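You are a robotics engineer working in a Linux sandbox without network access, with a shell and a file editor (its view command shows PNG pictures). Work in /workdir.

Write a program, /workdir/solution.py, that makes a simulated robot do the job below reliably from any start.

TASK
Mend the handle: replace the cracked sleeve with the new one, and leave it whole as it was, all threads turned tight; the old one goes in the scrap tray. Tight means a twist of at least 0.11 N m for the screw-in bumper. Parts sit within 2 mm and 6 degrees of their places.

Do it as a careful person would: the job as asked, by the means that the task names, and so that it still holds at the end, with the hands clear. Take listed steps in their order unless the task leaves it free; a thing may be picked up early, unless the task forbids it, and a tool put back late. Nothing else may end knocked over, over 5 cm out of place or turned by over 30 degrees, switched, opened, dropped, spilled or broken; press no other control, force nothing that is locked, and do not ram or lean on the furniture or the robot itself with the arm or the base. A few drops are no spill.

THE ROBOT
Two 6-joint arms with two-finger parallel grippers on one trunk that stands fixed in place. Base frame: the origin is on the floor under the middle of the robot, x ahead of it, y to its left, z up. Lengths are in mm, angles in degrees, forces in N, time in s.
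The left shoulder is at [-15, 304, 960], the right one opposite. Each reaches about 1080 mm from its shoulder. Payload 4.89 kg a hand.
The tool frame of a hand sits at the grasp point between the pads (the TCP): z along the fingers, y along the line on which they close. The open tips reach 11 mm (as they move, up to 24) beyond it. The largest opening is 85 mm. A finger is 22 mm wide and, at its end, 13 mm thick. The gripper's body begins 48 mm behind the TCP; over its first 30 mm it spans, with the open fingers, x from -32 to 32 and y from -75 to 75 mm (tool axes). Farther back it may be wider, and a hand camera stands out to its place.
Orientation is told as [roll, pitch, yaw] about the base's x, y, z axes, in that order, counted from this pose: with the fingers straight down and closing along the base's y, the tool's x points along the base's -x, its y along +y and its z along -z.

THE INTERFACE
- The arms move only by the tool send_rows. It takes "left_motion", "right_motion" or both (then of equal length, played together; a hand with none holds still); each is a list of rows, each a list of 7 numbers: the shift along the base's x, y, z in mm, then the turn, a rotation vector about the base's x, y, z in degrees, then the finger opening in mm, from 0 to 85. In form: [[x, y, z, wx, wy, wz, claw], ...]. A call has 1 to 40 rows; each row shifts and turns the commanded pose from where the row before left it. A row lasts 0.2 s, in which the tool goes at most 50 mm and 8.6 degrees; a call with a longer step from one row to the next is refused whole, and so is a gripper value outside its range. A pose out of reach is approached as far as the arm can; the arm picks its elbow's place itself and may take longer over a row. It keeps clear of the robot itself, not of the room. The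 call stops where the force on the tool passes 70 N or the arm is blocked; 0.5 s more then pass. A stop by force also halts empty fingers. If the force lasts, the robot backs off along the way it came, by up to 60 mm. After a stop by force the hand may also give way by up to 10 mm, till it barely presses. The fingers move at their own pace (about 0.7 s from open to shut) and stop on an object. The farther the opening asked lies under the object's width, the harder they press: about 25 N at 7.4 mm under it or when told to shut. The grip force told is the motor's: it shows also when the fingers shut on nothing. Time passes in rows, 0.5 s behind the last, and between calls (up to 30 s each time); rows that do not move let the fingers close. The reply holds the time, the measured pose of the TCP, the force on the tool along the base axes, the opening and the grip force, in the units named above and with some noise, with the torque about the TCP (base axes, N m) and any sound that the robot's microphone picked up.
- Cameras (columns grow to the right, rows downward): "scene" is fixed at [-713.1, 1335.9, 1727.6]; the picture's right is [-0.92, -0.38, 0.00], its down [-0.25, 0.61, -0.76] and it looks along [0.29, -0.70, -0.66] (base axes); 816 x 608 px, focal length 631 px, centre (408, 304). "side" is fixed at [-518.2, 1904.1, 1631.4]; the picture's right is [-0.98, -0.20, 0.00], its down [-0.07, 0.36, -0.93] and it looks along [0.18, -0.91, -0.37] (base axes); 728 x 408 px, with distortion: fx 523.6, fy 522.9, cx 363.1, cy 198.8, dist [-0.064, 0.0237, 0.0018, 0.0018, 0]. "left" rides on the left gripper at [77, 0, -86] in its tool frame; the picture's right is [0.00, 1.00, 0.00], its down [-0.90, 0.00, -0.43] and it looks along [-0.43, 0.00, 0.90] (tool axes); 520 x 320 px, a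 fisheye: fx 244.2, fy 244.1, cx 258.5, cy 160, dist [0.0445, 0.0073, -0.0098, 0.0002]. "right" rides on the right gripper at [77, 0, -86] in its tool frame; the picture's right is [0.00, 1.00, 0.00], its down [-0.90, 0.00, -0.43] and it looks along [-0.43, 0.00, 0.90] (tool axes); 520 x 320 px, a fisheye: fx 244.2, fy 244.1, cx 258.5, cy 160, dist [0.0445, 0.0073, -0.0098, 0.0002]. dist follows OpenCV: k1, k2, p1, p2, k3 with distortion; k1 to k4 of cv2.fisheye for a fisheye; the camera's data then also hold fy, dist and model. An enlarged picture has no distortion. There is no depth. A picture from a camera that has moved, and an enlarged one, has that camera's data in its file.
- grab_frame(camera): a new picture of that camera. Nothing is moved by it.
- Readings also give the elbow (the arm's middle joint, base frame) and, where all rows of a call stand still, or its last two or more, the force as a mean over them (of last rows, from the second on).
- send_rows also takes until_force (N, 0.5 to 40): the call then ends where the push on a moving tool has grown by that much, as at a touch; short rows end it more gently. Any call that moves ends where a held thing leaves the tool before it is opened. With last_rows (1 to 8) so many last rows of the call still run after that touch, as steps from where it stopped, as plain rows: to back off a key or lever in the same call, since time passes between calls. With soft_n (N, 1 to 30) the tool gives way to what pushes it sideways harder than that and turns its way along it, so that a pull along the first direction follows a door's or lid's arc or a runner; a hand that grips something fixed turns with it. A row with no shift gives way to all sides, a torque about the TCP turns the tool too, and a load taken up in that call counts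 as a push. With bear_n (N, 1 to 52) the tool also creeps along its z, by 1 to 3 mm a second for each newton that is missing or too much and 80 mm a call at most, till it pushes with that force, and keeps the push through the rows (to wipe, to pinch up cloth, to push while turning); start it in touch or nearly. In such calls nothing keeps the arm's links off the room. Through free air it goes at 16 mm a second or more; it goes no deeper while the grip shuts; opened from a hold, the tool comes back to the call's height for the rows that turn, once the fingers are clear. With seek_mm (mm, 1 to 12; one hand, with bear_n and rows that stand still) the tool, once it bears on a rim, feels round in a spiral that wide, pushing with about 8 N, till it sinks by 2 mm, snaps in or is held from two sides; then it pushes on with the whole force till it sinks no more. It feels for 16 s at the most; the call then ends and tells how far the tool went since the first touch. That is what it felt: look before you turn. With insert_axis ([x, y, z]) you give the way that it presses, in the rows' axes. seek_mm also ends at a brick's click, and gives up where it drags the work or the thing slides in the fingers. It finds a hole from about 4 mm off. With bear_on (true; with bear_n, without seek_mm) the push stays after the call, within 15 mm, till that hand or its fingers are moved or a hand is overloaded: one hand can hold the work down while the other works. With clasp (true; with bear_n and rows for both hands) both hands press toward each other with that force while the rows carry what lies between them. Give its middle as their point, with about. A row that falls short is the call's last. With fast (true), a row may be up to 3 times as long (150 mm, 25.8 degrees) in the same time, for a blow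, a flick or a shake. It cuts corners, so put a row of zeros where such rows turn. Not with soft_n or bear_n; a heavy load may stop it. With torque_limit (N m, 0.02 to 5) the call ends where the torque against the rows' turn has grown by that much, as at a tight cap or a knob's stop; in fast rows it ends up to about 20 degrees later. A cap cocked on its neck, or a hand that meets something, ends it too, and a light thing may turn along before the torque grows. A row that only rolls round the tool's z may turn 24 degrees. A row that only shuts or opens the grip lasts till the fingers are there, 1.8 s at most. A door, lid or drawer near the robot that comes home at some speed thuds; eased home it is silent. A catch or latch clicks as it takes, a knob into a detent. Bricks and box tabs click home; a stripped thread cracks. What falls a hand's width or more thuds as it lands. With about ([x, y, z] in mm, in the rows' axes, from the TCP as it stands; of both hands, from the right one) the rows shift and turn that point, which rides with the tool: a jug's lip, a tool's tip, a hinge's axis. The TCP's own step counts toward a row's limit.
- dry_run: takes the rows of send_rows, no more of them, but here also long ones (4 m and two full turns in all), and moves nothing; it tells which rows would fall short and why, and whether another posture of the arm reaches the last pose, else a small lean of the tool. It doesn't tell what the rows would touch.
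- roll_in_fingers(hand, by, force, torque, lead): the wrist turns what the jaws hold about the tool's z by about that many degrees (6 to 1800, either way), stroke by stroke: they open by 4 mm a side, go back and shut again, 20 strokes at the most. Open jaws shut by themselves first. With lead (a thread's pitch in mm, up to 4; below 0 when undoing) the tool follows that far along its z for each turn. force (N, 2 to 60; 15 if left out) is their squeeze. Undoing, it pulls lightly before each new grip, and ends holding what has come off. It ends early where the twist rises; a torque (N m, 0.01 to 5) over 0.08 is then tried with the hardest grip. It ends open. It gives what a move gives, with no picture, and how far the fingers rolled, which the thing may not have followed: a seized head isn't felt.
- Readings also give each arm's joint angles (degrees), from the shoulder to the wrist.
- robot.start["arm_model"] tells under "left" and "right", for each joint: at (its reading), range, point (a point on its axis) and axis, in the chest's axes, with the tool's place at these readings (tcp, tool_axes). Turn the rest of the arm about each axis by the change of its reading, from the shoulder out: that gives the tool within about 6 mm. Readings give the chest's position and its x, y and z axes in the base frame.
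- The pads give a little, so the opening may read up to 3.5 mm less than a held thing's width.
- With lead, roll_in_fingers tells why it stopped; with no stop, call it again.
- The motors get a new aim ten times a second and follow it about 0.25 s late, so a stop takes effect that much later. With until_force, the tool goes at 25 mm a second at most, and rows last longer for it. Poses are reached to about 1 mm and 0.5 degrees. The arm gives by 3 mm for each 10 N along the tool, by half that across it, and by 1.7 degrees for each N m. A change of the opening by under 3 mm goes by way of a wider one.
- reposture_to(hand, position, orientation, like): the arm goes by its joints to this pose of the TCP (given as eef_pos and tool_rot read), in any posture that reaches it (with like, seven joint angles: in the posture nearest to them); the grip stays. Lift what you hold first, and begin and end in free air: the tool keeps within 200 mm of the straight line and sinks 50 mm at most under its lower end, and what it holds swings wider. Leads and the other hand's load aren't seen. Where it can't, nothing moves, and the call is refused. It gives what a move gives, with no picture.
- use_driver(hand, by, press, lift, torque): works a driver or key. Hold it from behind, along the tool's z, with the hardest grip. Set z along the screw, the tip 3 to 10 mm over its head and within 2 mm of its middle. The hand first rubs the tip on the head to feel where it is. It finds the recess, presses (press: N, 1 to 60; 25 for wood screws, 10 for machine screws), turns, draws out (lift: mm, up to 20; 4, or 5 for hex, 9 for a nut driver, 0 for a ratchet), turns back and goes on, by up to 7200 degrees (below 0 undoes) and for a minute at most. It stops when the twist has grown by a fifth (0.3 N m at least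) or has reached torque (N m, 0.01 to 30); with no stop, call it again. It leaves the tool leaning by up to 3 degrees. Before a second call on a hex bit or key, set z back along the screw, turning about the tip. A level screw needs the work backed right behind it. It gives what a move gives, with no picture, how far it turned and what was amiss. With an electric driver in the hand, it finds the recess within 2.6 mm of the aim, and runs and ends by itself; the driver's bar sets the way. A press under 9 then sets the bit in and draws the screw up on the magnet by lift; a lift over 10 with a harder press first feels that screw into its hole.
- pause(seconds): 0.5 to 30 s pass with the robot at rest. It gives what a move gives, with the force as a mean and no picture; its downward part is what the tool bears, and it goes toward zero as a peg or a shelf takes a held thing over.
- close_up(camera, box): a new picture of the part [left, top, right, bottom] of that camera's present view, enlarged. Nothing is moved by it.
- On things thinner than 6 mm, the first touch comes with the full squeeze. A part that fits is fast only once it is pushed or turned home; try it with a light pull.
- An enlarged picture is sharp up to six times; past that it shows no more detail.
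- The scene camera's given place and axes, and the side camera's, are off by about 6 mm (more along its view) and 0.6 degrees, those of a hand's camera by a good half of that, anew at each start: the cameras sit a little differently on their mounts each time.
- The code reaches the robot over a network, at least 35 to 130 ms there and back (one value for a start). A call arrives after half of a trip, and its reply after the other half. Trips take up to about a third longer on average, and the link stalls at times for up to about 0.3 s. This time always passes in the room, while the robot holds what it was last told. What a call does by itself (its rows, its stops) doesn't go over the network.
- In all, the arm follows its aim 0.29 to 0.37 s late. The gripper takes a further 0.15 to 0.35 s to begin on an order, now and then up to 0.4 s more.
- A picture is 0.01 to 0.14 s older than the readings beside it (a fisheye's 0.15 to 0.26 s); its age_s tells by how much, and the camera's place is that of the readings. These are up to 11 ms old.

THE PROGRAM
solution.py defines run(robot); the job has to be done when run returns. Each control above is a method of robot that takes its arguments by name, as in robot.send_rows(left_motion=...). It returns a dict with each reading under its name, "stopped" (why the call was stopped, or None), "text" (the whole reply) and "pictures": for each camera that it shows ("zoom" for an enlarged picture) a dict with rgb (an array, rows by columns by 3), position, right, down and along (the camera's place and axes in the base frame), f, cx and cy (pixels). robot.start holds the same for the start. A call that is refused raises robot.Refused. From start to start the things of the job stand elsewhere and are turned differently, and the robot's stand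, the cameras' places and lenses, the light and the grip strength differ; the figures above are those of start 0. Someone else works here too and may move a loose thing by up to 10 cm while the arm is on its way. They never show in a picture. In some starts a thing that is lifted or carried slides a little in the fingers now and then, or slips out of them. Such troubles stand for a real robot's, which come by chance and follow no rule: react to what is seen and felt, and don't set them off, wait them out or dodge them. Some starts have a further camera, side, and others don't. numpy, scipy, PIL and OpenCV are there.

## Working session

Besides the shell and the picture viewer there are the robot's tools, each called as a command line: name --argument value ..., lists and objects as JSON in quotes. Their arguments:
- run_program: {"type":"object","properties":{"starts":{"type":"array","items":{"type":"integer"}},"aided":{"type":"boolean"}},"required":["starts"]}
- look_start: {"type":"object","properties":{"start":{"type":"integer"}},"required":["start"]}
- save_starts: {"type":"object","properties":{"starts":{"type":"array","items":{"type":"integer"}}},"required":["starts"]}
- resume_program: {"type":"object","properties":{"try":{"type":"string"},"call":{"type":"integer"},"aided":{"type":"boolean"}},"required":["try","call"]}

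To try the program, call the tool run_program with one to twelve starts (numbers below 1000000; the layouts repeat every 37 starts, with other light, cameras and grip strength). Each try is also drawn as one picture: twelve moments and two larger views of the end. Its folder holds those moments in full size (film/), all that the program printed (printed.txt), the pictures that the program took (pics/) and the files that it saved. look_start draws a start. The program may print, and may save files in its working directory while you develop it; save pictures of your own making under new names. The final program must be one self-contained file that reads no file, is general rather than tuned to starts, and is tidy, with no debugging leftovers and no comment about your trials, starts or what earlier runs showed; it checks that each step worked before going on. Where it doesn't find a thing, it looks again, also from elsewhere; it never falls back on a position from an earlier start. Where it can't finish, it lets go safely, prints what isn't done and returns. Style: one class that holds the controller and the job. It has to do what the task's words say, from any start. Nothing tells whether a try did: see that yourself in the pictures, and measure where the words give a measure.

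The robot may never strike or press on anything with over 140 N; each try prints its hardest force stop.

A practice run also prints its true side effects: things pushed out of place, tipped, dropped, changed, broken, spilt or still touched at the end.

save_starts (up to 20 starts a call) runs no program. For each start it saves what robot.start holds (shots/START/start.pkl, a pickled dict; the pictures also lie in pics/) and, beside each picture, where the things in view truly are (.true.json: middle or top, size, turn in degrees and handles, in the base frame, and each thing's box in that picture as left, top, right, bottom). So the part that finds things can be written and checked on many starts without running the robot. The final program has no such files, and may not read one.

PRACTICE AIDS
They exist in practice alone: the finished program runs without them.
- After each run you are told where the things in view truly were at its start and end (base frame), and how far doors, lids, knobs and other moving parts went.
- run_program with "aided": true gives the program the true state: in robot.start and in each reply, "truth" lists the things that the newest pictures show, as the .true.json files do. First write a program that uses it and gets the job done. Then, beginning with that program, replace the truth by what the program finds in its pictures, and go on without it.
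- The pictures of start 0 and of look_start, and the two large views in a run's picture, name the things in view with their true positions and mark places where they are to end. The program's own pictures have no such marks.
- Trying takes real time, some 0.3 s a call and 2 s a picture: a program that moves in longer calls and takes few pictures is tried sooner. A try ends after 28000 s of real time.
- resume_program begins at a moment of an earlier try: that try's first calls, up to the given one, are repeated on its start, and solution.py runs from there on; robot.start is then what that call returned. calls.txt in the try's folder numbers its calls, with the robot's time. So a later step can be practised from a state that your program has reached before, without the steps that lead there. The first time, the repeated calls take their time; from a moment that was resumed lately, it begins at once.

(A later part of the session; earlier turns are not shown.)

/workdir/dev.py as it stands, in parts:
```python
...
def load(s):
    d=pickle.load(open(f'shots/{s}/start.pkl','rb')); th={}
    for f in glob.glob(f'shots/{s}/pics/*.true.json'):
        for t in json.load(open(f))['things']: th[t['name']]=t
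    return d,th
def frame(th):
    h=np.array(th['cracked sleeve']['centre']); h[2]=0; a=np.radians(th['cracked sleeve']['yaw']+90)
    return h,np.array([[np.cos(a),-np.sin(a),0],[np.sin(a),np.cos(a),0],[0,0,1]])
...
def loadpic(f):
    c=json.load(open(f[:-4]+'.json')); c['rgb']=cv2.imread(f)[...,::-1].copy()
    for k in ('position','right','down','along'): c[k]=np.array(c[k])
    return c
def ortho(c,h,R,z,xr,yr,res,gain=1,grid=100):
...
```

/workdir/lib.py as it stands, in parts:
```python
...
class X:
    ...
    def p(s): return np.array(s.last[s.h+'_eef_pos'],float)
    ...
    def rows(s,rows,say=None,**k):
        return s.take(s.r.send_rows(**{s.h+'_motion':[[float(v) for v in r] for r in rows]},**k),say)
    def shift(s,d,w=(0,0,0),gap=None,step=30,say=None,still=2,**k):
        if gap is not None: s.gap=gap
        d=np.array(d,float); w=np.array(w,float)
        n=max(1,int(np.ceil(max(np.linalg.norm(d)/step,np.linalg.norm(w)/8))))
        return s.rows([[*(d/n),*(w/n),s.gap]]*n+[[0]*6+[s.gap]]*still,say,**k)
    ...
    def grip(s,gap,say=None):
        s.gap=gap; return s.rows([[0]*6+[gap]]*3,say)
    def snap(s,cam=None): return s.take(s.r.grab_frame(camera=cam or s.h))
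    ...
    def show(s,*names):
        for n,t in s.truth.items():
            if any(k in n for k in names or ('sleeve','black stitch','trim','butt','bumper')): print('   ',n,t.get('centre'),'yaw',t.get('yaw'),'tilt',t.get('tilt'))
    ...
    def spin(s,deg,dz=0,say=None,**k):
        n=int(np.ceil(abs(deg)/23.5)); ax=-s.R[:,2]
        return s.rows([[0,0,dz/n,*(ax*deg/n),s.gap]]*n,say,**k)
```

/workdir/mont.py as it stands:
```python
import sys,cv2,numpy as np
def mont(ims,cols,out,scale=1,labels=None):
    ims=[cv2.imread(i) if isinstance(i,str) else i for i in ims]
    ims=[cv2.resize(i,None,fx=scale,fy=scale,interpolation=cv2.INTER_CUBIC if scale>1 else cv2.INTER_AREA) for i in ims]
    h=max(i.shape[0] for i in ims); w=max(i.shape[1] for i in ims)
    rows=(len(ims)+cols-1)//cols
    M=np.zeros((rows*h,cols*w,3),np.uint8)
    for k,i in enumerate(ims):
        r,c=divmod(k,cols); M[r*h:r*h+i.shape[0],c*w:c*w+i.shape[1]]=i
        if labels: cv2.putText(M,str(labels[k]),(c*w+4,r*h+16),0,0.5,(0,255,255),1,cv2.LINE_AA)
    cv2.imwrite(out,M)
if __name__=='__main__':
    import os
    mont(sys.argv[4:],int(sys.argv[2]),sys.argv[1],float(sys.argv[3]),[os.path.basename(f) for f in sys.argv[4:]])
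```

View /workdir/v/a.png

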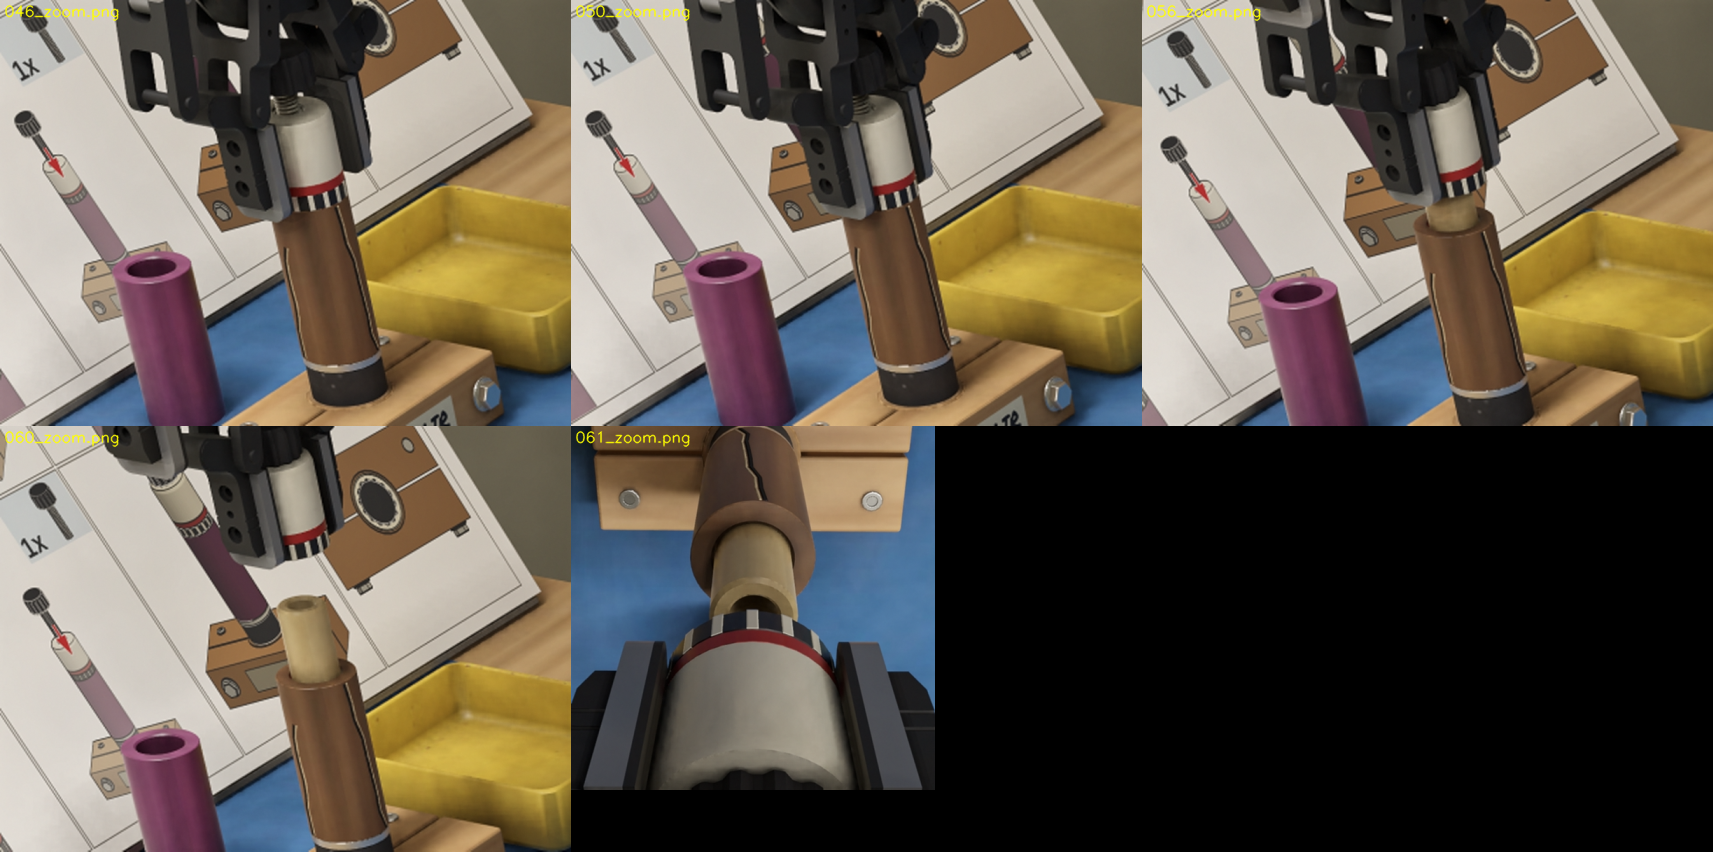

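```bash
cd /workdir; cat > e4.py <<'E'
def run(robot):
    x=X(robot,'right')
    cmd=x.p.copy()
    def go(p,tag,**k):
        nonlocal cmd
        x.shift(np.array(p)-cmd,**k); cmd=np.array(p,float)
        print(tag,x.last['clock'],'err',(x.p-cmd).round(1),x.last['right_tool_rot'])
    go([500,-280,1080],'a',gap=45)
    go([733,-310,990],'b')
    x.rows([[0]*6+[45]]*5); print('still',(x.p-cmd).round(1))
    for i in range(2):
        go([733,-310,940],'down'); 
        x.rows([[0]*6+[45]]*5); print('still',(x.p-cmd).round(1))
        go([733,-310,990],'up',still=0)
        x.rows([[0]*6+[45]]*5); print('still',(x.p-cmd).round(1))
    go([733,-310,940],'downslow',step=5)
    for d in ([.5,0,0],[.5,0,0],[.5,0,0],[-.5,0,0],[-.5,0,0],[-.5,0,0],[0,.5,0],[0,.5,0],[0,-1,0],[0,0,-1],[0,0,-1],[0,0,2],[0,0,.05],[0,0,.05]):
        go(cmd+d,str(d),still=1)
    go([733,-310,910],'down',step=10,gap=38)
    print(x.last['text'])
    x.spin(-150,say='back'); print(x.last['text'])
    for i in range(10):
        x.grip(19,'grip')
        if i==0:
            for j in range(6): x.spin(3,say='  break')
            x.spin(300-18,dz=1.25,say='turn')
        else: x.spin(300,dz=1.25,say='turn')
        x.snap(); x.show('bump')
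        if i>=6:
            x.shift([0,0,3],step=1,say='pull'); x.shift([0,0,-3],step=1,say='unpull')
        x.grip(36)
        x.spin(-300,say='back')
E
cat lib.py e4.py > solution.py
```

```text
(no output)
```

run_program --starts '[0]' --aided true

```text
start 0: the program ran to its end; ended at 166 s after 92 calls; force stops 0; side effects: none; picture: runs/009_start0/film.png
truly, at the start (base frame, mm): sleeve middle [824.0, -313.0, 772.0], turned -81.0 degrees; black stitch ring middle [733.0, -310.0, 853.0], turned -90.0 degrees; cream butt cap middle [733.0, -310.0, 872.0], turned -90.0 degrees; screw-in bumper middle [733.0, -310.0, 875.0], turned -90.0 degrees; cracked sleeve middle [733.0, -310.0, 818.0], turned -90.0 degrees; scrap tray top [763.0, -450.0, 744.0], turned -90.0 degrees; nickel joint pin middle [603.0, -71.0, 788.0], turned -90.0 degrees; brass joint ring middle [603.0, -17.0, 760.0], turned -90.0 degrees; black joint ring middle [603.0, 37.0, 760.0], turned -90.0 degrees; red joint protector middle [603.0, -125.0, 774.0], turned -90.0 degrees; cream joint collar middle [603.0, 91.0, 766.0], turned -90.0 degrees; joint parts board middle [603.0, 10.0, 755.0], turned -90.0 degrees; purple stitch ring middle [603.0, 145.0, 761.0], turned -90.0 degrees
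truly, at the end (base frame, mm): sleeve middle [824.0, -313.0, 772.0], turned -81.0 degrees; black stitch ring middle [733.0, -310.0, 853.0], turned -90.0 degrees; red trim ring middle [733.0, -310.0, 858.0], turned -90.0 degrees; cream butt cap middle [733.0, -310.0, 872.0], turned -90.0 degrees; screw-in bumper middle [733.0, -310.0, 884.0], turned 23.0 degrees; cracked sleeve middle [733.0, -310.0, 818.0], turned -90.0 degrees; scrap tray top [763.0, -450.0, 744.0], turned -90.0 degrees; scrap tray middle [763.0, -450.0, 754.0], turned -90.0 degrees; handle leaflet middle [964.0, -412.0, 873.0], turned -90.0 degrees; red joint protector middle [603.0, -125.0, 774.0], turned -90.0 degrees; nickel joint pin middle [603.0, -71.0, 788.0], turned -90.0 degrees; brass joint ring middle [603.0, -17.0, 760.0], turned -90.0 degrees; black joint ring middle [603.0, 37.0, 760.0], turned -90.0 degrees; cream joint collar middle [603.0, 91.0, 766.0], turned -90.0 degrees; joint parts board middle [603.0, 10.0, 755.0], turned -90.0 degrees; purple stitch ring middle [603.0, 145.0, 761.0], turned -90.0 degrees
4.0] yaw -153.0 tilt 0
pull t 117.4 p [733.3, -310.8, 918.2] r [1.3, -0.8, 150.3] F [-0.5, 0.2, -8.1] T [0.03, 0.02, 0.0] gap 25.5 17.2 stop None []
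unpull t 119.2 p [733.3, -310.8, 918.2] r [1.3, -0.8, 150.2] F [-0.3, 0.4, -3.0] T [0.01, -0.05, -0.02] gap 25.5 16.7 stop None []
back t 124.2 p [734.1, -310.2, 918.1] r [0.1, -1.5, -150.0] F [-0.2, 0.0, 0.2] T [-0.01, -0.01, -0.01] gap 35.8 0.0 stop None []
grip t 126.0 p [733.8, -309.7, 918.2] r [0.0, -1.5, -150.0] F [-1.6, 2.8, -0.1] T [0.01, 0.0, 0.01] gap 25.8 20.2 stop None []
turn t 129.3 p [733.8, -308.2, 918.8] r [1.4, -0.5, 150.2] F [0.4, 0.1, 0.3] T [0.05, 0.0, 0.02] gap 25.5 19.0 stop None []
    screw-in bumper [733.0, -311.0, 885.0] yaw 143.0 tilt 2
pull t 131.2 p [733.8, -308.6, 920.6] r [1.3, -0.7, 150.1] F [-0.5, 0.3, 0.1] T [0.07, 0.01, 0.02] gap 25.5 19.4 stop None []
unpull t 132.9 p [733.0, -310.9, 919.7] r [1.4, -0.7, 150.1] F [-1.4, -2.3, -0.8] T [-0.02, 0.02, 0.0] gap 25.5 19.6 stop None []
back t 137.8 p [732.6, -311.4, 919.8] r [0.0, -1.5, -149.9] F [-0.6, 0.0, 0.9] T [0.01, 0.04, -0.02] gap 35.7 0.0 stop None []
grip t 139.5 p [732.6, -311.4, 920.0] r [0.0, -1.5, -149.9] F [-0.2, -0.3, -0.9] T [0.01, 0.03, 0.01] gap 25.9 19.6 stop None []
turn t 142.8 p [734.4, -310.4, 920.0] r [1.2, -1.1, 150.1] F [-1.7, 2.6, 0.8] T [0.08, 0.04, -0.03] gap 25.9 19.1 stop None []
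    screw-in bumper [733.0, -311.0, 885.0] yaw 81.0 tilt 1
pull t 144.7 p [732.6, -310.7, 923.0] r [1.0, -1.3, 150.0] F [-0.7, 1.7, -0.9] T [0.15, 0.05, 0.03] gap 25.9 19.6 stop None []
unpull t 146.4 p [734.1, -309.4, 921.2] r [1.1, -1.0, 149.9] F [-1.0, -0.3, -0.4] T [0.04, 0.0, 0.0] gap 25.9 19.5 stop None []
back t 151.5 p [734.5, -309.5, 921.4] r [0.0, -1.5, -149.8] F [-0.5, -0.5, -0.7] T [0.02, 0.02, -0.02] gap 36.2 0.0 stop None []
grip t 153.6 p [734.5, -309.4, 921.5] r [0.0, -1.5, -149.8] F [-0.4, -0.1, -0.3] T [-0.02, 0.01, -0.06] gap 25.7 18.9 stop None []
turn t 156.9 p [733.1, -308.6, 922.5] r [1.2, -0.7, 150.3] F [-3.8, -0.7, -0.2] T [0.0, 0.12, 0.02] gap 25.7 18.8 stop None []
    screw-in bumper [733.0, -310.0, 885.0] yaw 22.0 tilt 2
pull t 158.8 p [735.4, -309.7, 924.8] r [1.1, -0.7, 150.2] F [-1.7, 3.1, -1.5] T [0.13, 0.02, 0.01] gap 25.7 18.8 stop None []
unpull t 160.5 p [733.6, -309.2, 921.9] r [1.3, -0.5, 150.1] F [0.4, -0.9, -0.3] T [0.02, 0.01, 0.02] gap 25.7 19.2 stop None []
back t 165.6 p [733.2, -308.9, 922.4] r [0.0, -1.2, -150.0] F [0.1, -0.3, 0.0] T [-0.03, 0.0, 0.0] gap 35.6 0.0 stop None []
```

```bash
cd /workdir; d=$(ls -d runs/* | tail -1); echo $d; grep -v '^left' $d/printed.txt | head -85
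```

```text
runs/009_start0
a 2.7 err [-0.1 -0.8 -1.7] [-0.1, -0.1, 0.0]
b 5.7 err [ 0.1 -0.6 -0.9] [-0.1, -0.1, 0.0]
still [ 0.  -0.6 -0.8]
down 8.9 err [ 0.6  1.  -0.2] [-0.1, -0.1, 0.0]
still [ 0.6  0.9 -0.1]
up 12.0 err [-0.3  1.6 -0.5] [-0.1, -0.1, 0.0]
still [-0.3  1.4 -0.4]
down 15.3 err [ 0.9 -2.4 -0.7] [-0.1, -0.1, 0.0]
still [ 0.8 -2.3 -0.6]
up 18.1 err [-0.3 -0.8  1.5] [-0.1, -0.1, 0.0]
still [-0.3 -0.7  1.4]
downslow 23.0 err [ 2.  -0.7 -1. ] [-0.1, -0.1, 0.0]
[0.5, 0, 0] 24.1 err [ 1.5 -0.7 -1. ] [-0.1, -0.1, 0.0]
[0.5, 0, 0] 25.3 err [ 1.  -0.7 -1. ] [-0.1, -0.1, 0.0]
[0.5, 0, 0] 26.4 err [ 1.7 -0.8 -0.7] [-0.1, -0.1, 0.0]
[-0.5, 0, 0] 27.5 err [ 0.5 -0.5 -0.8] [-0.1, -0.1, 0.0]
[-0.5, 0, 0] 28.7 err [ 0.7 -1.6 -0.8] [-0.1, -0.1, 0.0]
[-0.5, 0, 0] 29.8 err [ 0.3 -1.  -0.5] [-0.1, -0.1, 0.0]
[0, 0.5, 0] 30.9 err [ 0.3 -1.5 -0.5] [-0.1, -0.1, 0.0]
[0, 0.5, 0] 32.1 err [ 1.1 -0.4  0. ] [-0.1, -0.1, 0.0]
[0, -1, 0] 33.2 err [1.5 0.5 0.1] [-0.1, -0.1, 0.0]
[0, 0, -1] 34.3 err [-1.  -0.6 -0.2] [-0.1, -0.1, 0.0]
[0, 0, -1] 35.5 err [-0.2 -0.4 -0.4] [-0.1, -0.1, 0.0]
[0, 0, 2] 36.6 err [ 0.6 -1.1 -0.8] [-0.1, -0.1, 0.0]
[0, 0, 0.05] 37.8 err [ 0.5 -1.1 -0.8] [-0.1, -0.1, 0.0]
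[0, 0, 0.05] 38.9 err [ 0.6 -1.1 -0.9] [-0.1, -0.1, 0.0]
down 40.8 err [ 0.   0.2 -0.5] [-0.1, -0.1, 0.0]
clock: 40.8
right_eef_pos: [733.0, -309.8, 909.5]
right_tool_rot: [-0.1, -0.1, 0.0]
right_contact_force: [-0.5, 1.0, 0.1]
right_mean force: [0.09, 0.18, 0.14]
right_wrist_torque: [0.02, 0.01, -0.01]
right_finger_gap: 38.4
right_grip_force: 0.1
right_joint angles: [-2.1, 30.8, 0.0, 85.5, 116.3, 90.0, -2.1]
right_elbow: [281.2, -419.3, 1325.3]
right joints allow a turn about the tool's z of: [170.0, -170.0]
chest position: [0.8, 1.1, 959.6]
chest axes: [[1.0, 0.0, 0.0], [0.0, 1.0, 0.0], [0.0, 0.0, 1.0]]
back t 43.0 p [734.3, -309.8, 910.1] r [0.2, 0.0, -150.3] F [-0.1, -1.0, 0.4] T [0.02, -0.02, 0.03] gap 38.4 0.0 stop None []
clock: 43.0
right_eef_pos: [734.3, -309.8, 910.1]
right_tool_rot: [0.2, 0.0, -150.3]
right_contact_force: [-0.1, -1.0, 0.4]
right_wrist_torque: [0.02, -0.02, 0.03]
right_finger_gap: 38.4
right_grip_force: 0.0
right_joint angles: [-2.0, 30.8, 0.0, 85.3, 116.3, 90.2, 148.2]
right_elbow: [279.7, -421.2, 1323.3]
right joints allow a turn about the tool's z of: [20.0, -320.0]
chest position: [0.8, 1.1, 959.6]
chest axes: [[1.0, 0.0, 0.0], [0.0, 1.0, 0.0], [0.0, 0.0, 1.0]]
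grip t 45.0 p [733.8, -309.6, 909.9] r [0.1, 0.0, -150.3] F [0.1, 0.1, -0.5] T [0.03, -0.02, 0.05] gap 25.8 19.5 stop None []
  break t 45.9 p [734.0, -309.9, 909.6] r [0.2, 0.0, -147.0] F [0.3, 0.5, -0.5] T [-0.06, 0.04, -0.06] gap 25.8 19.2 stop None []
  break t 46.8 p [734.0, -309.9, 909.6] r [0.1, -0.1, -144.0] F [0.1, 0.7, 2.7] T [-0.04, 0.03, -0.03] gap 25.8 19.0 stop None []
  break t 47.8 p [734.0, -309.9, 909.6] r [0.2, 0.0, -141.1] F [-1.0, 2.8, 2.5] T [-0.01, 0.02, -0.09] gap 25.8 19.6 stop None []
  break t 48.7 p [734.0, -309.9, 909.6] r [0.1, 0.1, -138.0] F [-2.0, 3.1, 3.7] T [-0.02, 0.04, -0.03] gap 25.8 19.0 stop None []
  break t 49.7 p [734.0, -309.8, 909.6] r [0.1, 0.1, -135.0] F [-0.7, 2.8, 2.5] T [-0.02, 0.03, -0.04] gap 25.8 19.1 stop None []
  break t 50.6 p [733.9, -309.8, 909.6] r [0.1, 0.0, -132.1] F [-2.5, 2.3, 3.1] T [-0.03, -0.02, 0.0] gap 25.8 19.2 stop None []
turn t 53.8 p [734.4, -310.1, 911.1] r [0.2, 0.4, 149.8] F [-2.8, -0.8, 4.0] T [0.0, -0.01, -0.03] gap 25.8 19.0 stop None []
    screw-in bumper [733.0, -310.0, 876.0] yaw -150.0 tilt 0
back t 59.4 p [734.4, -310.6, 911.2] r [0.8, -0.3, -150.1] F [-0.8, -0.6, -0.6] T [0.0, -0.04, 0.02] gap 35.7 0.1 stop None []
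grip t 61.1 p [733.3, -309.5, 910.0] r [0.4, -0.3, -150.2] F [-2.1, 3.5, -0.1] T [0.02, 0.0, 0.0] gap 25.9 19.7 stop None []
turn t 64.4 p [733.6, -309.9, 911.2] r [0.4, 0.6, 150.2] F [3.0, -0.8, 0.5] T [-0.04, -0.02, 0.02] gap 25.9 19.2 stop None []
    screw-in bumper [733.0, -310.0, 877.0] yaw 150.0 tilt 0
back t 69.4 p [733.2, -309.4, 911.5] r [0.4, -0.4, -150.1] F [0.0, 0.5, 1.6] T [-0.02, 0.0, 0.03] gap 35.8 0.0 stop None []
grip t 71.2 p [734.1, -309.4, 913.0] r [0.2, -0.4, -149.9] F [-1.6, 2.6, -0.8] T [0.04, 0.01, -0.01] gap 25.6 19.6 stop None []
turn t 74.5 p [734.1, -310.4, 912.8] r [0.8, -0.1, 150.2] F [-2.9, -0.3, 1.2] T [0.07, 0.02, -0.05] gap 25.6 19.1 stop None []
    screw-in bumper [733.0, -310.0, 879.0] yaw 90.0 tilt 0
back t 79.7 p [733.1, -311.4, 912.2] r [0.2, -0.7, -150.0] F [-0.4, -0.1, -1.0] T [0.01, 0.04, -0.03] gap 35.5 0.1 stop None []
grip t 81.4 p [733.1, -309.3, 912.8] r [0.2, -0.6, -150.0] F [-1.3, 2.6, 0.1] T [0.21, 0.05, 0.02] gap 25.5 16.8 stop None []
turn t 84.7 p [733.2, -309.6, 914.6] r [0.8, -0.3, 150.0] F [-3.6, -1.4, 0.2] T [0.04, 0.02, -0.01] gap 25.5 16.4 stop None []
    screw-in bumper [733.0, -310.0, 880.0] yaw 29.0 tilt 0
back t 89.9 p [734.0, -310.5, 913.6] r [0.3, -0.9, -149.9] F [-0.1, -0.8, 0.0] T [0.03, -0.04, -0.01] gap 35.8 0.1 stop None []
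grip t 91.6 p [733.8, -310.2, 913.5] r [-0.1, -0.9, -149.9] F [0.3, 1.2, -0.8] T [0.0, -0.01, -0.04] gap 26.1 19.4 stop None []
turn t 95.0 p [733.6, -311.0, 915.2] r [0.9, -0.4, 149.9] F [0.0, -0.3, -0.3] T [-0.08, 0.0, 0.0] gap 26.1 19.4 stop None []
    screw-in bumper [733.0, -310.0, 881.0] yaw -32.0 tilt 0
back t 100.1 p [733.8, -311.4, 915.5] r [0.2, -1.0, -150.1] F [0.3, 0.1, -0.4] T [-0.02, -0.03, 0.01] gap 35.8 0.2 stop None []
grip t 101.9 p [733.5, -310.8, 915.7] r [-0.1, -1.0, -149.7] F [-1.3, 4.0, -0.3] T [0.01, 0.0, -0.02] gap 26.3 19.6 stop None []
turn t 105.3 p [734.2, -310.0, 916.6] r [1.2, -0.5, 150.2] F [-2.6, -1.7, 0.1] T [0.04, -0.01, -0.02] gap 26.3 19.5 stop None []
    screw-in bumper [733.0, -310.0, 883.0] yaw -92.0 tilt 0
back t 110.5 p [735.4, -310.7, 917.0] r [-0.2, -1.5, -150.1] F [-0.6, 0.4, 0.6] T [-0.01, -0.07, 0.0] gap 35.8 0.0 stop None []
grip t 112.2 p [733.8, -309.8, 917.2] r [-0.2, -1.5, -150.0] F [0.4, 0.4, -0.1] T [0.19, 0.01, -0.05] gap 25.5 16.7 stop None []
turn t 115.5 p [733.3, -310.8, 918.2] r [1.3, -0.8, 150.3] F [0.5, -0.1, -0.6] T [-0.09, -0.04, -0.02] gap 25.5 17.3 stop None []
```

```bash
cd /workdir
python3 - <<'E'
from dev import *
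# outline of leaflet, clamp in bench frame by ortho at several heights
c=loadpic('runs/004_start0/pics/006_zoom.png'); h=np.array([733,-310,0.]); R=np.eye(3)
c2=loadpic('runs/005_start0/pics/035_right.png'); 
c3=loadpic('runs/007_start0/pics/022_right.png'); 
ims=[ortho(c2,h,R,766,(-80,80),(-80,80),0.3,grid=20),ortho(c3,h,R,766,(-80,80),(-80,80),0.3,grid=20),ortho(c,h,R,766,(-80,80),(-80,80),0.3,grid=20)]
ims+=[ortho(c2,h,R,770,(-80,80),(-80,80),0.3,grid=20),ortho(c3,h,R,770,(-80,80),(-80,80),0.3,grid=20),ortho(c,h,R,1003,(100,500),(-340,160),0.94,grid=50)]
mont(ims,3,'v/a.png')
E
```

```text
(no output)
```

View /workdir/v/a.png

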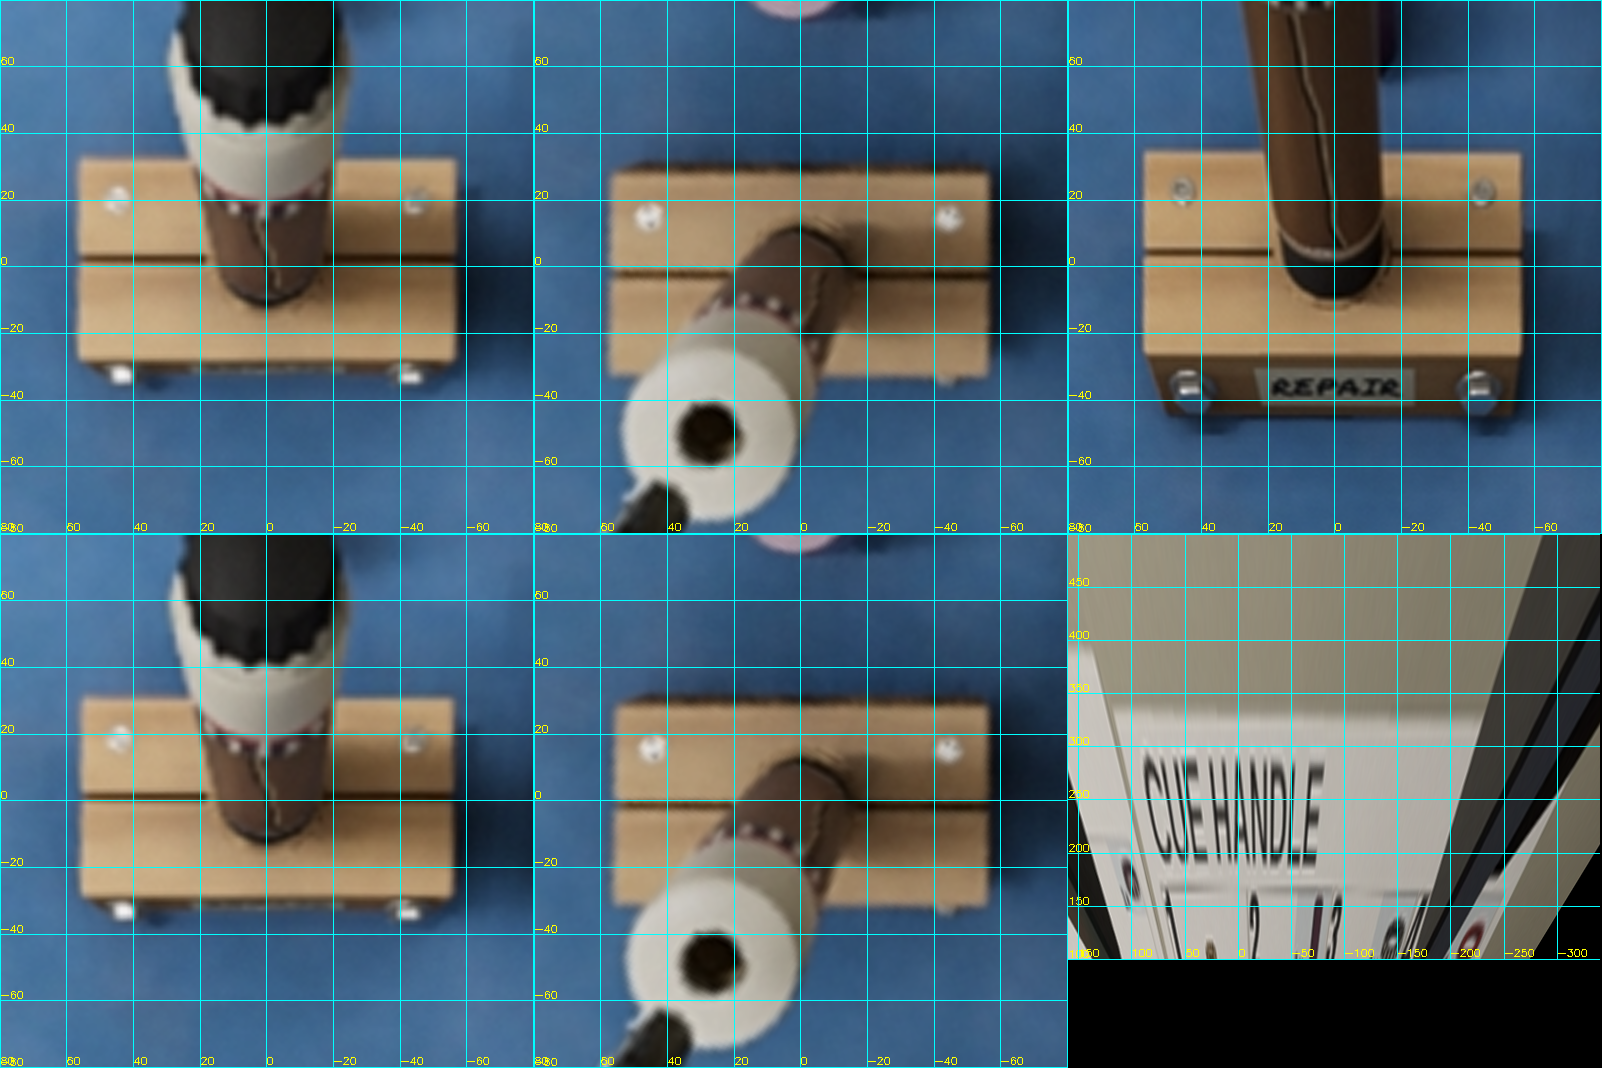

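```bash
cd /workdir; cat > core.py <<'E'
import numpy as np
import cv2
from scipy.optimize import least_squares
from scipy.spatial.transform import Rotation

UP = np.array([0.0, 0.0, 1.0])
FINGERS_DOWN = np.diag([-1.0, 1.0, -1.0])


class Unfinished(Exception):
    """The job can't go on."""


class Core:
    def __init__(self, robot):
        self.robot = robot
        self.state = robot.start
        self.things = {}

    # ---- geometry
    @staticmethod
    def attitude(yaw, tilt):
        angles = np.stack(np.broadcast_arrays(-np.asarray(tilt, float), np.asarray(yaw, float)), -1)
        return Rotation.from_euler("yz", angles, degrees=True).as_matrix() @ FINGERS_DOWN

    @staticmethod
    def tip_reach(gap):
        return 23.6 - 57 + np.sqrt(57 ** 2 - (gap / 2 - 6.2) ** 2)

    def tool(self, hand=None):
        hand = hand or self.hand
        turn = Rotation.from_euler("xyz", self.state[hand + "_tool_rot"], degrees=True)
        return np.array(self.state[hand + "_eef_pos"], float), turn.as_matrix() @ FINGERS_DOWN

    def arm_base(self, hand):
        return np.add(self.robot.start["chest position"], self.robot.start["arm_model"][hand]["point"][0])

    def arm_balls(self, hand, tcp, axes):
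        """Balls round the links for N tool poses; also wrist roll, and slack to the arm's limits."""
        side = 1.0 if hand == "right" else -1.0
        base, along = self.arm_base(hand), axes[:, :, 2]
        wrist = tcp - 242 * along
        flat = (wrist - base)[:, :2]
        span = np.maximum(np.linalg.norm(flat, axis=1), 135)
        heading = np.arctan2(flat[:, 1], flat[:, 0]) - side * np.arcsin(134 / span)
        out = np.stack([np.cos(heading), np.sin(heading), 0 * heading], 1)
        across = side * np.cross(UP, out)
        link = side * np.cross(along, across)
        lean = np.linalg.norm(link, axis=1)
        link /= np.maximum(lean, 1e-6)[:, None]
        knuckle = wrist - 100 * link
        forearm_end = knuckle - 134 * across
        chord = forearm_end - base
        length = np.linalg.norm(chord, axis=1)
        rise = np.arctan2(chord[:, 2], np.sum(chord * out, 1))
        rise += np.arccos(np.clip((425 ** 2 + length ** 2 - 392 ** 2) / (850 * length), -1, 1))
        elbow = base + 425 * (np.cos(rise)[:, None] * out + np.sin(rise)[:, None] * UP)
        roll = np.degrees(np.arctan2(-np.sum(axes[:, :, 1] * link, 1), -np.sum(axes[:, :, 0] * link, 1)))
        slack = np.min([800 - length, length - 200, 200 * (lean - 0.5), 3 * (168 - np.abs(roll))], 0)
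        links = [(base + 138 * across, elbow + 138 * across, 58, 6), (elbow + 27 * across, elbow + 140 * across, 60, 3),
                 (elbow + 7 * across, forearm_end + 7 * across, 42, 12), (forearm_end - 13 * across, knuckle, 44, 4),
                 (knuckle - 20 * link, wrist + 10 * link, 44, 4), (wrist - 25 * along, tcp - 115 * along, 44, 5)]
        centres = np.concatenate([np.linspace(a, b, n, axis=1) for a, b, _, n in links], 1)
        return centres, np.concatenate([[r] * n for _, _, r, n in links]), roll, slack

    def hand_balls(self, gap):
        tip, half = self.tip_reach(gap), gap / 2
        balls = [(x, s * (half + 6.5), tip - 6.5 - z, 6.5) for s in (-1, 1) for x in (-5.5, 5.5) for z in (0, 11, 22)]
        balls += [(x, s * (half + y), tip - z, 12) for s in (-1, 1) for x in (-7, 7) for y, z in ((14, 42), (24, 50))]
        balls += [(x, s * y, -66, 17) for s in (-1, 1) for x in (-16, 16) for y in (10, 35, 58)]
        balls += [(0, -22, -95, 40), (0, 22, -95, 40), (84, -10, -99, 22), (84, 10, -99, 22), (55, 0, -115, 24)]
        balls = np.array(balls)
        return balls[:, :3], balls[:, 3]

    def to_bench(self, points):
        return (np.asarray(points, float) - self.bench_origin) @ self.bench_axes

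    def from_bench(self, points):
        return np.asarray(points, float) @ self.bench_axes.T + self.bench_origin

    @staticmethod
    def box_distance(points, low, high):
        over = np.maximum(np.subtract(low, points), points - np.array(high))
        return np.linalg.norm(np.maximum(over, 0), axis=-1) + np.minimum(over.max(-1), 0)

    def room_distance(self, points):
        """Distance of points from the furniture, less the berth that it is given."""
        q = self.to_bench(points)
        leaflet = np.maximum((175 - q[..., 0]) * 0.866 + q[..., 2] * 0.5, q[..., 2] - 268)
        return np.min([self.box_distance(q, (-425, -900, -900), (-325, -220, 2000)) - 12,
                       self.box_distance(q, (-2000, -900, -900), (-325, -295, 2000)) - 12,
                       self.box_distance(q, (-165, 155, -50), (-95, 485, 90)) - 5,
                       self.box_distance(q, (-10, 260, -50), (65, 380, 90)) - 5,
                       leaflet - 3, 380 - q[..., 0]], 0)

    def thing_distance(self, points, skip=()):
        q = self.to_bench(points)
        gaps = [self.box_distance(q, (-235, -340, -60), (400, 1500, 0)) + 6,
                self.box_distance(q, (-37, -57, -20), (31, 57, 32))]
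        for name, (foot, axes, low, high) in self.things.items():
            if name not in skip:
                local = (points - foot) @ axes
                if name == "tray":
                    gaps.append(self.box_distance(local, low, high))
                else:
                    side, end = np.hypot(local[..., 0], local[..., 1]) - high[0], np.maximum(-local[..., 2], local[..., 2] - high[2])
                    gaps.append(np.hypot(np.maximum(side, 0), np.maximum(end, 0)) + np.minimum(np.maximum(side, end), 0))
        return np.min(gaps, 0)

    def clearance(self, poses, gap, skip=(), load=None):
        """Free room (mm) round arm, hand and load for poses [x, y, z, yaw, tilt]; below 0 won't do."""
        poses = np.atleast_2d(poses)
        axes = self.attitude(poses[:, 3], poses[:, 4])
        arm, arm_radii, roll, slack = self.arm_balls(self.hand, poses[:, :3], axes)
        hand, hand_radii = self.hand_balls(gap)
        if load is not None:
            hand, hand_radii = np.vstack([hand, load[:, :3]]), np.concatenate([hand_radii, load[:, 3]])
        balls = np.concatenate([arm, poses[:, None, :3] + np.einsum("nij,kj->nki", axes, hand)], 1)
        radii = np.concatenate([arm_radii, hand_radii])
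        idle = np.linalg.norm(balls[:, :, None] - self.idle_balls[:, :3], axis=-1) - self.idle_balls[:, 3]
        free = np.minimum(np.minimum(self.room_distance(balls), self.thing_distance(balls, skip) - 6), idle.min(-1) - 20)
        return np.minimum((free - radii).min(1), slack)

    def choose_arm(self):
        self.hand, idle = sorted(("left", "right"), key=lambda h: np.linalg.norm(self.arm_base(h) - self.bench_origin))
        tcp, axes = self.tool(idle)
        arm, arm_radii = self.arm_balls(idle, tcp[None], axes[None])[:2]
        hand, hand_radii = self.hand_balls(85)
        self.idle_balls = np.vstack([np.c_[arm[0], arm_radii], np.c_[tcp + hand[::3] @ axes.T, hand_radii[::3] + 10]])
        reach = self.bench_origin - self.arm_base(self.hand)
        self.ahead = np.degrees(np.arctan2(reach[1], reach[0])) - (11 if self.hand == "right" else -11)
E
cat > t_reach.py <<'E'
from dev import *
from core import *
import ast,types,time
AM=ast.literal_eval(open('runs/004_start0/printed.txt').read().split('\n')[1])
def setup(s,cls=Core):
    d,th=load(s); d['arm_model']=AM
    c=cls(types.SimpleNamespace(start=d)); h,R=frame(th); h[2]=740; c.bench_origin=h; c.bench_axes=R; c.choose_arm()
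    t=th['scrap tray']; tp=np.array(t.get('top',t.get('centre'))); tp[2]=740
    c.things['tray']=(tp,Rotation.from_euler('z',t['yaw'],degrees=True).as_matrix(),(-50,-60,0),(50,60,28))
    sp=np.array(th['sleeve']['centre']); sp[2]=740
    c.things['sleeve']=(sp,np.eye(3),None,(15.5,15.5,64)); c.things['handle']=(h,np.eye(3),None,(15.5,15.5,160))
    return c,d,th,h,tp,sp
if __name__=='__main__':
  for s in range(37):
    c,d,th,h,tp,sp=setup(s)
    p,R=c.tool(); A,rad,roll,sl=c.arm_balls(c.hand,p[None],R[None])
    out=[s,c.hand,'elb',(A[0,5]-d[c.hand+'_elbow']).round(),'roll',roll.round(),d[c.hand+'_joint angles'][6],'start',c.clearance([*p,0,0],85).round()]
    Y,T=np.meshgrid(c.ahead+np.arange(-165,166,15),np.arange(-45,46,5)); Y=Y.ravel();T=T.ravel()
    def best(P,gap,skip):
        cl=c.clearance(np.c_[np.tile(P,(len(Y),1)),Y,T],gap,skip)
        ok=cl>3
        if not ok.any(): return 'NONE %.0f'%cl.max()
        k=np.argmin(np.where(ok,np.abs(T)*10+np.abs(Y-c.ahead)*.1,1e9)); return (int(Y[k]-c.ahead),int(T[k]),int(cl[k]),int(ok.sum()))
    out+=['sl',best(sp+[0,0,58],50,('sleeve',)),'tray',best(tp+[0,0,62],45,())]
    out+=['scr',c.clearance(np.c_[np.tile(h+[0,0,170],(21,1)),c.ahead+np.linspace(-155,155,21),np.zeros(21)],40,('handle',)).min().round(),'hi',c.clearance([*h[:2],1000,c.ahead,0],85).round(),c.clearance([*h[:2],1080,c.ahead,0],85).round()]
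    print(*out)
E
python3 t_reach.py
```

```text
0 right elb [ 23. 132.  -3.] roll [11.] -11.1 start [67.] sl (-45, 0, 10, 129) tray (45, -15, 5, 93) scr 38.0 hi [51.] [51.]
1 left elb [  36. -125.   -4.] roll [-15.] -15.1 start [100.] sl (0, 0, 18, 270) tray (0, 10, 6, 83) scr 35.0 hi [57.] [23.]
2 right elb [ 42. 127.  -3.] roll [18.] -18.1 start [46.] sl (0, 0, 24, 183) tray (60, -5, 4, 115) scr 38.0 hi [50.] [50.]
3 left elb [  68. -111.   -3.] roll [-32.] -31.7 start [100.] sl (0, 10, 4, 90) tray (0, 0, 6, 388) scr 37.0 hi [89.] [67.]
4 left elb [  58. -119.    0.] roll [-26.] -25.6 start [100.] sl (30, 0, 16, 64) tray (0, 0, 6, 383) scr 37.0 hi [89.] [59.]
5 left elb [  55. -119.   -3.] roll [-25.] -25.5 start [100.] sl (0, 0, 27, 278) tray (0, 0, 6, 356) scr 38.0 hi [89.] [94.]
6 right elb [ 45. 123.   0.] roll [21.] -21.0 start [44.] sl (0, 0, 19, 198) tray (0, 0, 3, 181) scr 38.0 hi [74.] [75.]
7 left elb [  60. -116.    3.] roll [-26.] -25.7 start [100.] sl (0, 25, 4, 30) tray (0, 0, 6, 220) scr 34.0 hi [30.] [-3.]
8 left elb [  46. -119.    0.] roll [-21.] -21.3 start [100.] sl (0, 0, 28, 315) tray (0, 5, 6, 162) scr 34.0 hi [28.] [-4.]
9 left elb [  66. -112.    1.] roll [-30.] -30.5 start [100.] sl (0, 0, 37, 382) tray (0, 0, 6, 297) scr 38.0 hi [89.] [95.]
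10 left elb [  77. -109.    2.] roll [-36.] -35.5 start [100.] sl (0, 0, 37, 357) tray (0, 0, 6, 233) scr 37.0 hi [89.] [66.]
11 left elb [  56. -118.   -1.] roll [-25.] -25.1 start [100.] sl (0, 0, 37, 373) tray (0, 0, 6, 239) scr 37.0 hi [89.] [66.]
12 right elb [ 49. 119.   3.] roll [21.] -21.8 start [20.] sl (0, 0, 26, 321) tray (15, -10, 6, 161) scr 35.0 hi [76.] [77.]
13 left elb [  68. -113.    3.] roll [-31.] -30.9 start [100.] sl (0, 0, 37, 332) tray (-30, 0, 6, 174) scr 38.0 hi [89.] [95.]
14 right elb [ 54. 121.  -1.] roll [25.] -24.8 start [25.] sl (0, 0, 27, 230) tray (0, 0, 6, 206) scr 35.0 hi [77.] [78.]
15 left elb [  13. -131.   -2.] roll [-5.] -5.2 start [100.] sl (-15, 10, 3, 111) tray (0, 0, 6, 340) scr 34.0 hi [30.] [-3.]
16 left elb [  24. -127.    2.] roll [-11.] -11.0 start [100.] sl (0, 0, 16, 303) tray (-15, 5, 3, 136) scr 35.0 hi [57.] [23.]
17 left elb [  64. -113.    3.] roll [-30.] -30.0 start [100.] sl (0, 0, 37, 368) tray (0, 0, 6, 317) scr 37.0 hi [89.] [66.]
18 left elb [  56. -117.    5.] roll [-24.] -24.2 start [100.] sl (0, 0, 16, 396) tray (0, 0, 6, 347) scr 38.0 hi [89.] [100.]
19 left elb [  18. -131.    1.] roll [-8.] -8.3 start [100.] sl (0, 0, 3, 200) tray (0, 0, 6, 247) scr 37.0 hi [89.] [59.]
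20 left elb [  26. -128.   -1.] roll [-11.] -11.1 start [100.] sl (0, 0, 17, 174) tray (0, 0, 6, 211) scr 35.0 hi [56.] [22.]
21 left elb [  55. -119.   -3.] roll [-27.] -26.8 start [100.] sl (0, 0, 18, 188) tray (0, 0, 6, 239) scr 37.0 hi [89.] [66.]
22 left elb [  58. -120.   -1.] roll [-25.] -25.3 start [100.] sl (0, 0, 37, 295) tray (0, 5, 6, 126) scr 35.0 hi [67.] [33.]
23 right elb [ 59. 115.  -0.] roll [27.] -27.2 start [64.] sl (0, 0, 37, 337) tray (30, -5, 3, 146) scr 38.0 hi [74.] [74.]
24 left elb [  55. -118.   -1.] roll [-26.] -25.7 start [100.] sl (30, 0, 20, 257) tray (0, 0, 6, 314) scr 38.0 hi [89.] [95.]
25 left elb [   4. -130.    1.] roll [-1.] -1.0 start [100.] sl (0, 5, 8, 137) tray (0, 0, 6, 284) scr 35.0 hi [57.] [23.]
26 left elb [  51. -118.    2.] roll [-23.] -23.0 start [100.] sl (0, 0, 37, 300) tray (0, 0, 6, 310) scr 38.0 hi [89.] [95.]
27 right elb [ 65. 109.  -2.] roll [31.] -31.0 start [24.] sl (60, -15, 8, 102) tray (0, 0, 6, 315) scr 38.0 hi [74.] [74.]
28 left elb [  53. -118.    1.] roll [-25.] -24.7 start [100.] sl (-15, 5, 8, 141) tray (0, 5, 6, 145) scr 35.0 hi [58.] [24.]
29 left elb [  42. -123.    2.] roll [-19.] -18.7 start [100.] sl (0, 0, 37, 310) tray (0, 0, 6, 385) scr 37.0 hi [89.] [68.]
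30 left elb [  19. -129.    0.] roll [-8.] -8.4 start [100.] sl (0, 0, 6, 227) tray (0, 10, 6, 83) scr 35.0 hi [56.] [22.]
31 right elb [ 47. 123.   3.] roll [22.] -21.5 start [45.] sl (0, 0, 27, 337) tray (30, -10, 4, 131) scr 38.0 hi [74.] [75.]
32 right elb [ 71. 109.   1.] roll [33.] -32.8 start [46.] sl (0, 0, 23, 219) tray (0, 0, 6, 178) scr 35.0 hi [77.] [77.]
33 left elb [  43. -123.    2.] roll [-19.] -18.7 start [100.] sl (0, 0, 37, 376) tray (0, 10, 6, 89) scr 35.0 hi [56.] [23.]
34 left elb [  62. -116.    1.] roll [-28.] -27.8 start [100.] sl (-30, 0, 12, 173) tray (0, 0, 6, 397) scr 38.0 hi [89.] [100.]
35 left elb [  35. -125.    1.] roll [-16.] -16.1 start [100.] sl (0, 0, 27, 336) tray (0, 10, 6, 129) scr 35.0 hi [56.] [22.]
36 left elb [  56. -118.   -1.] roll [-26.] -25.9 start [100.] sl (0, 0, 21, 314) tray (0, 5, 6, 123) scr 35.0 hi [65.] [31.]
```

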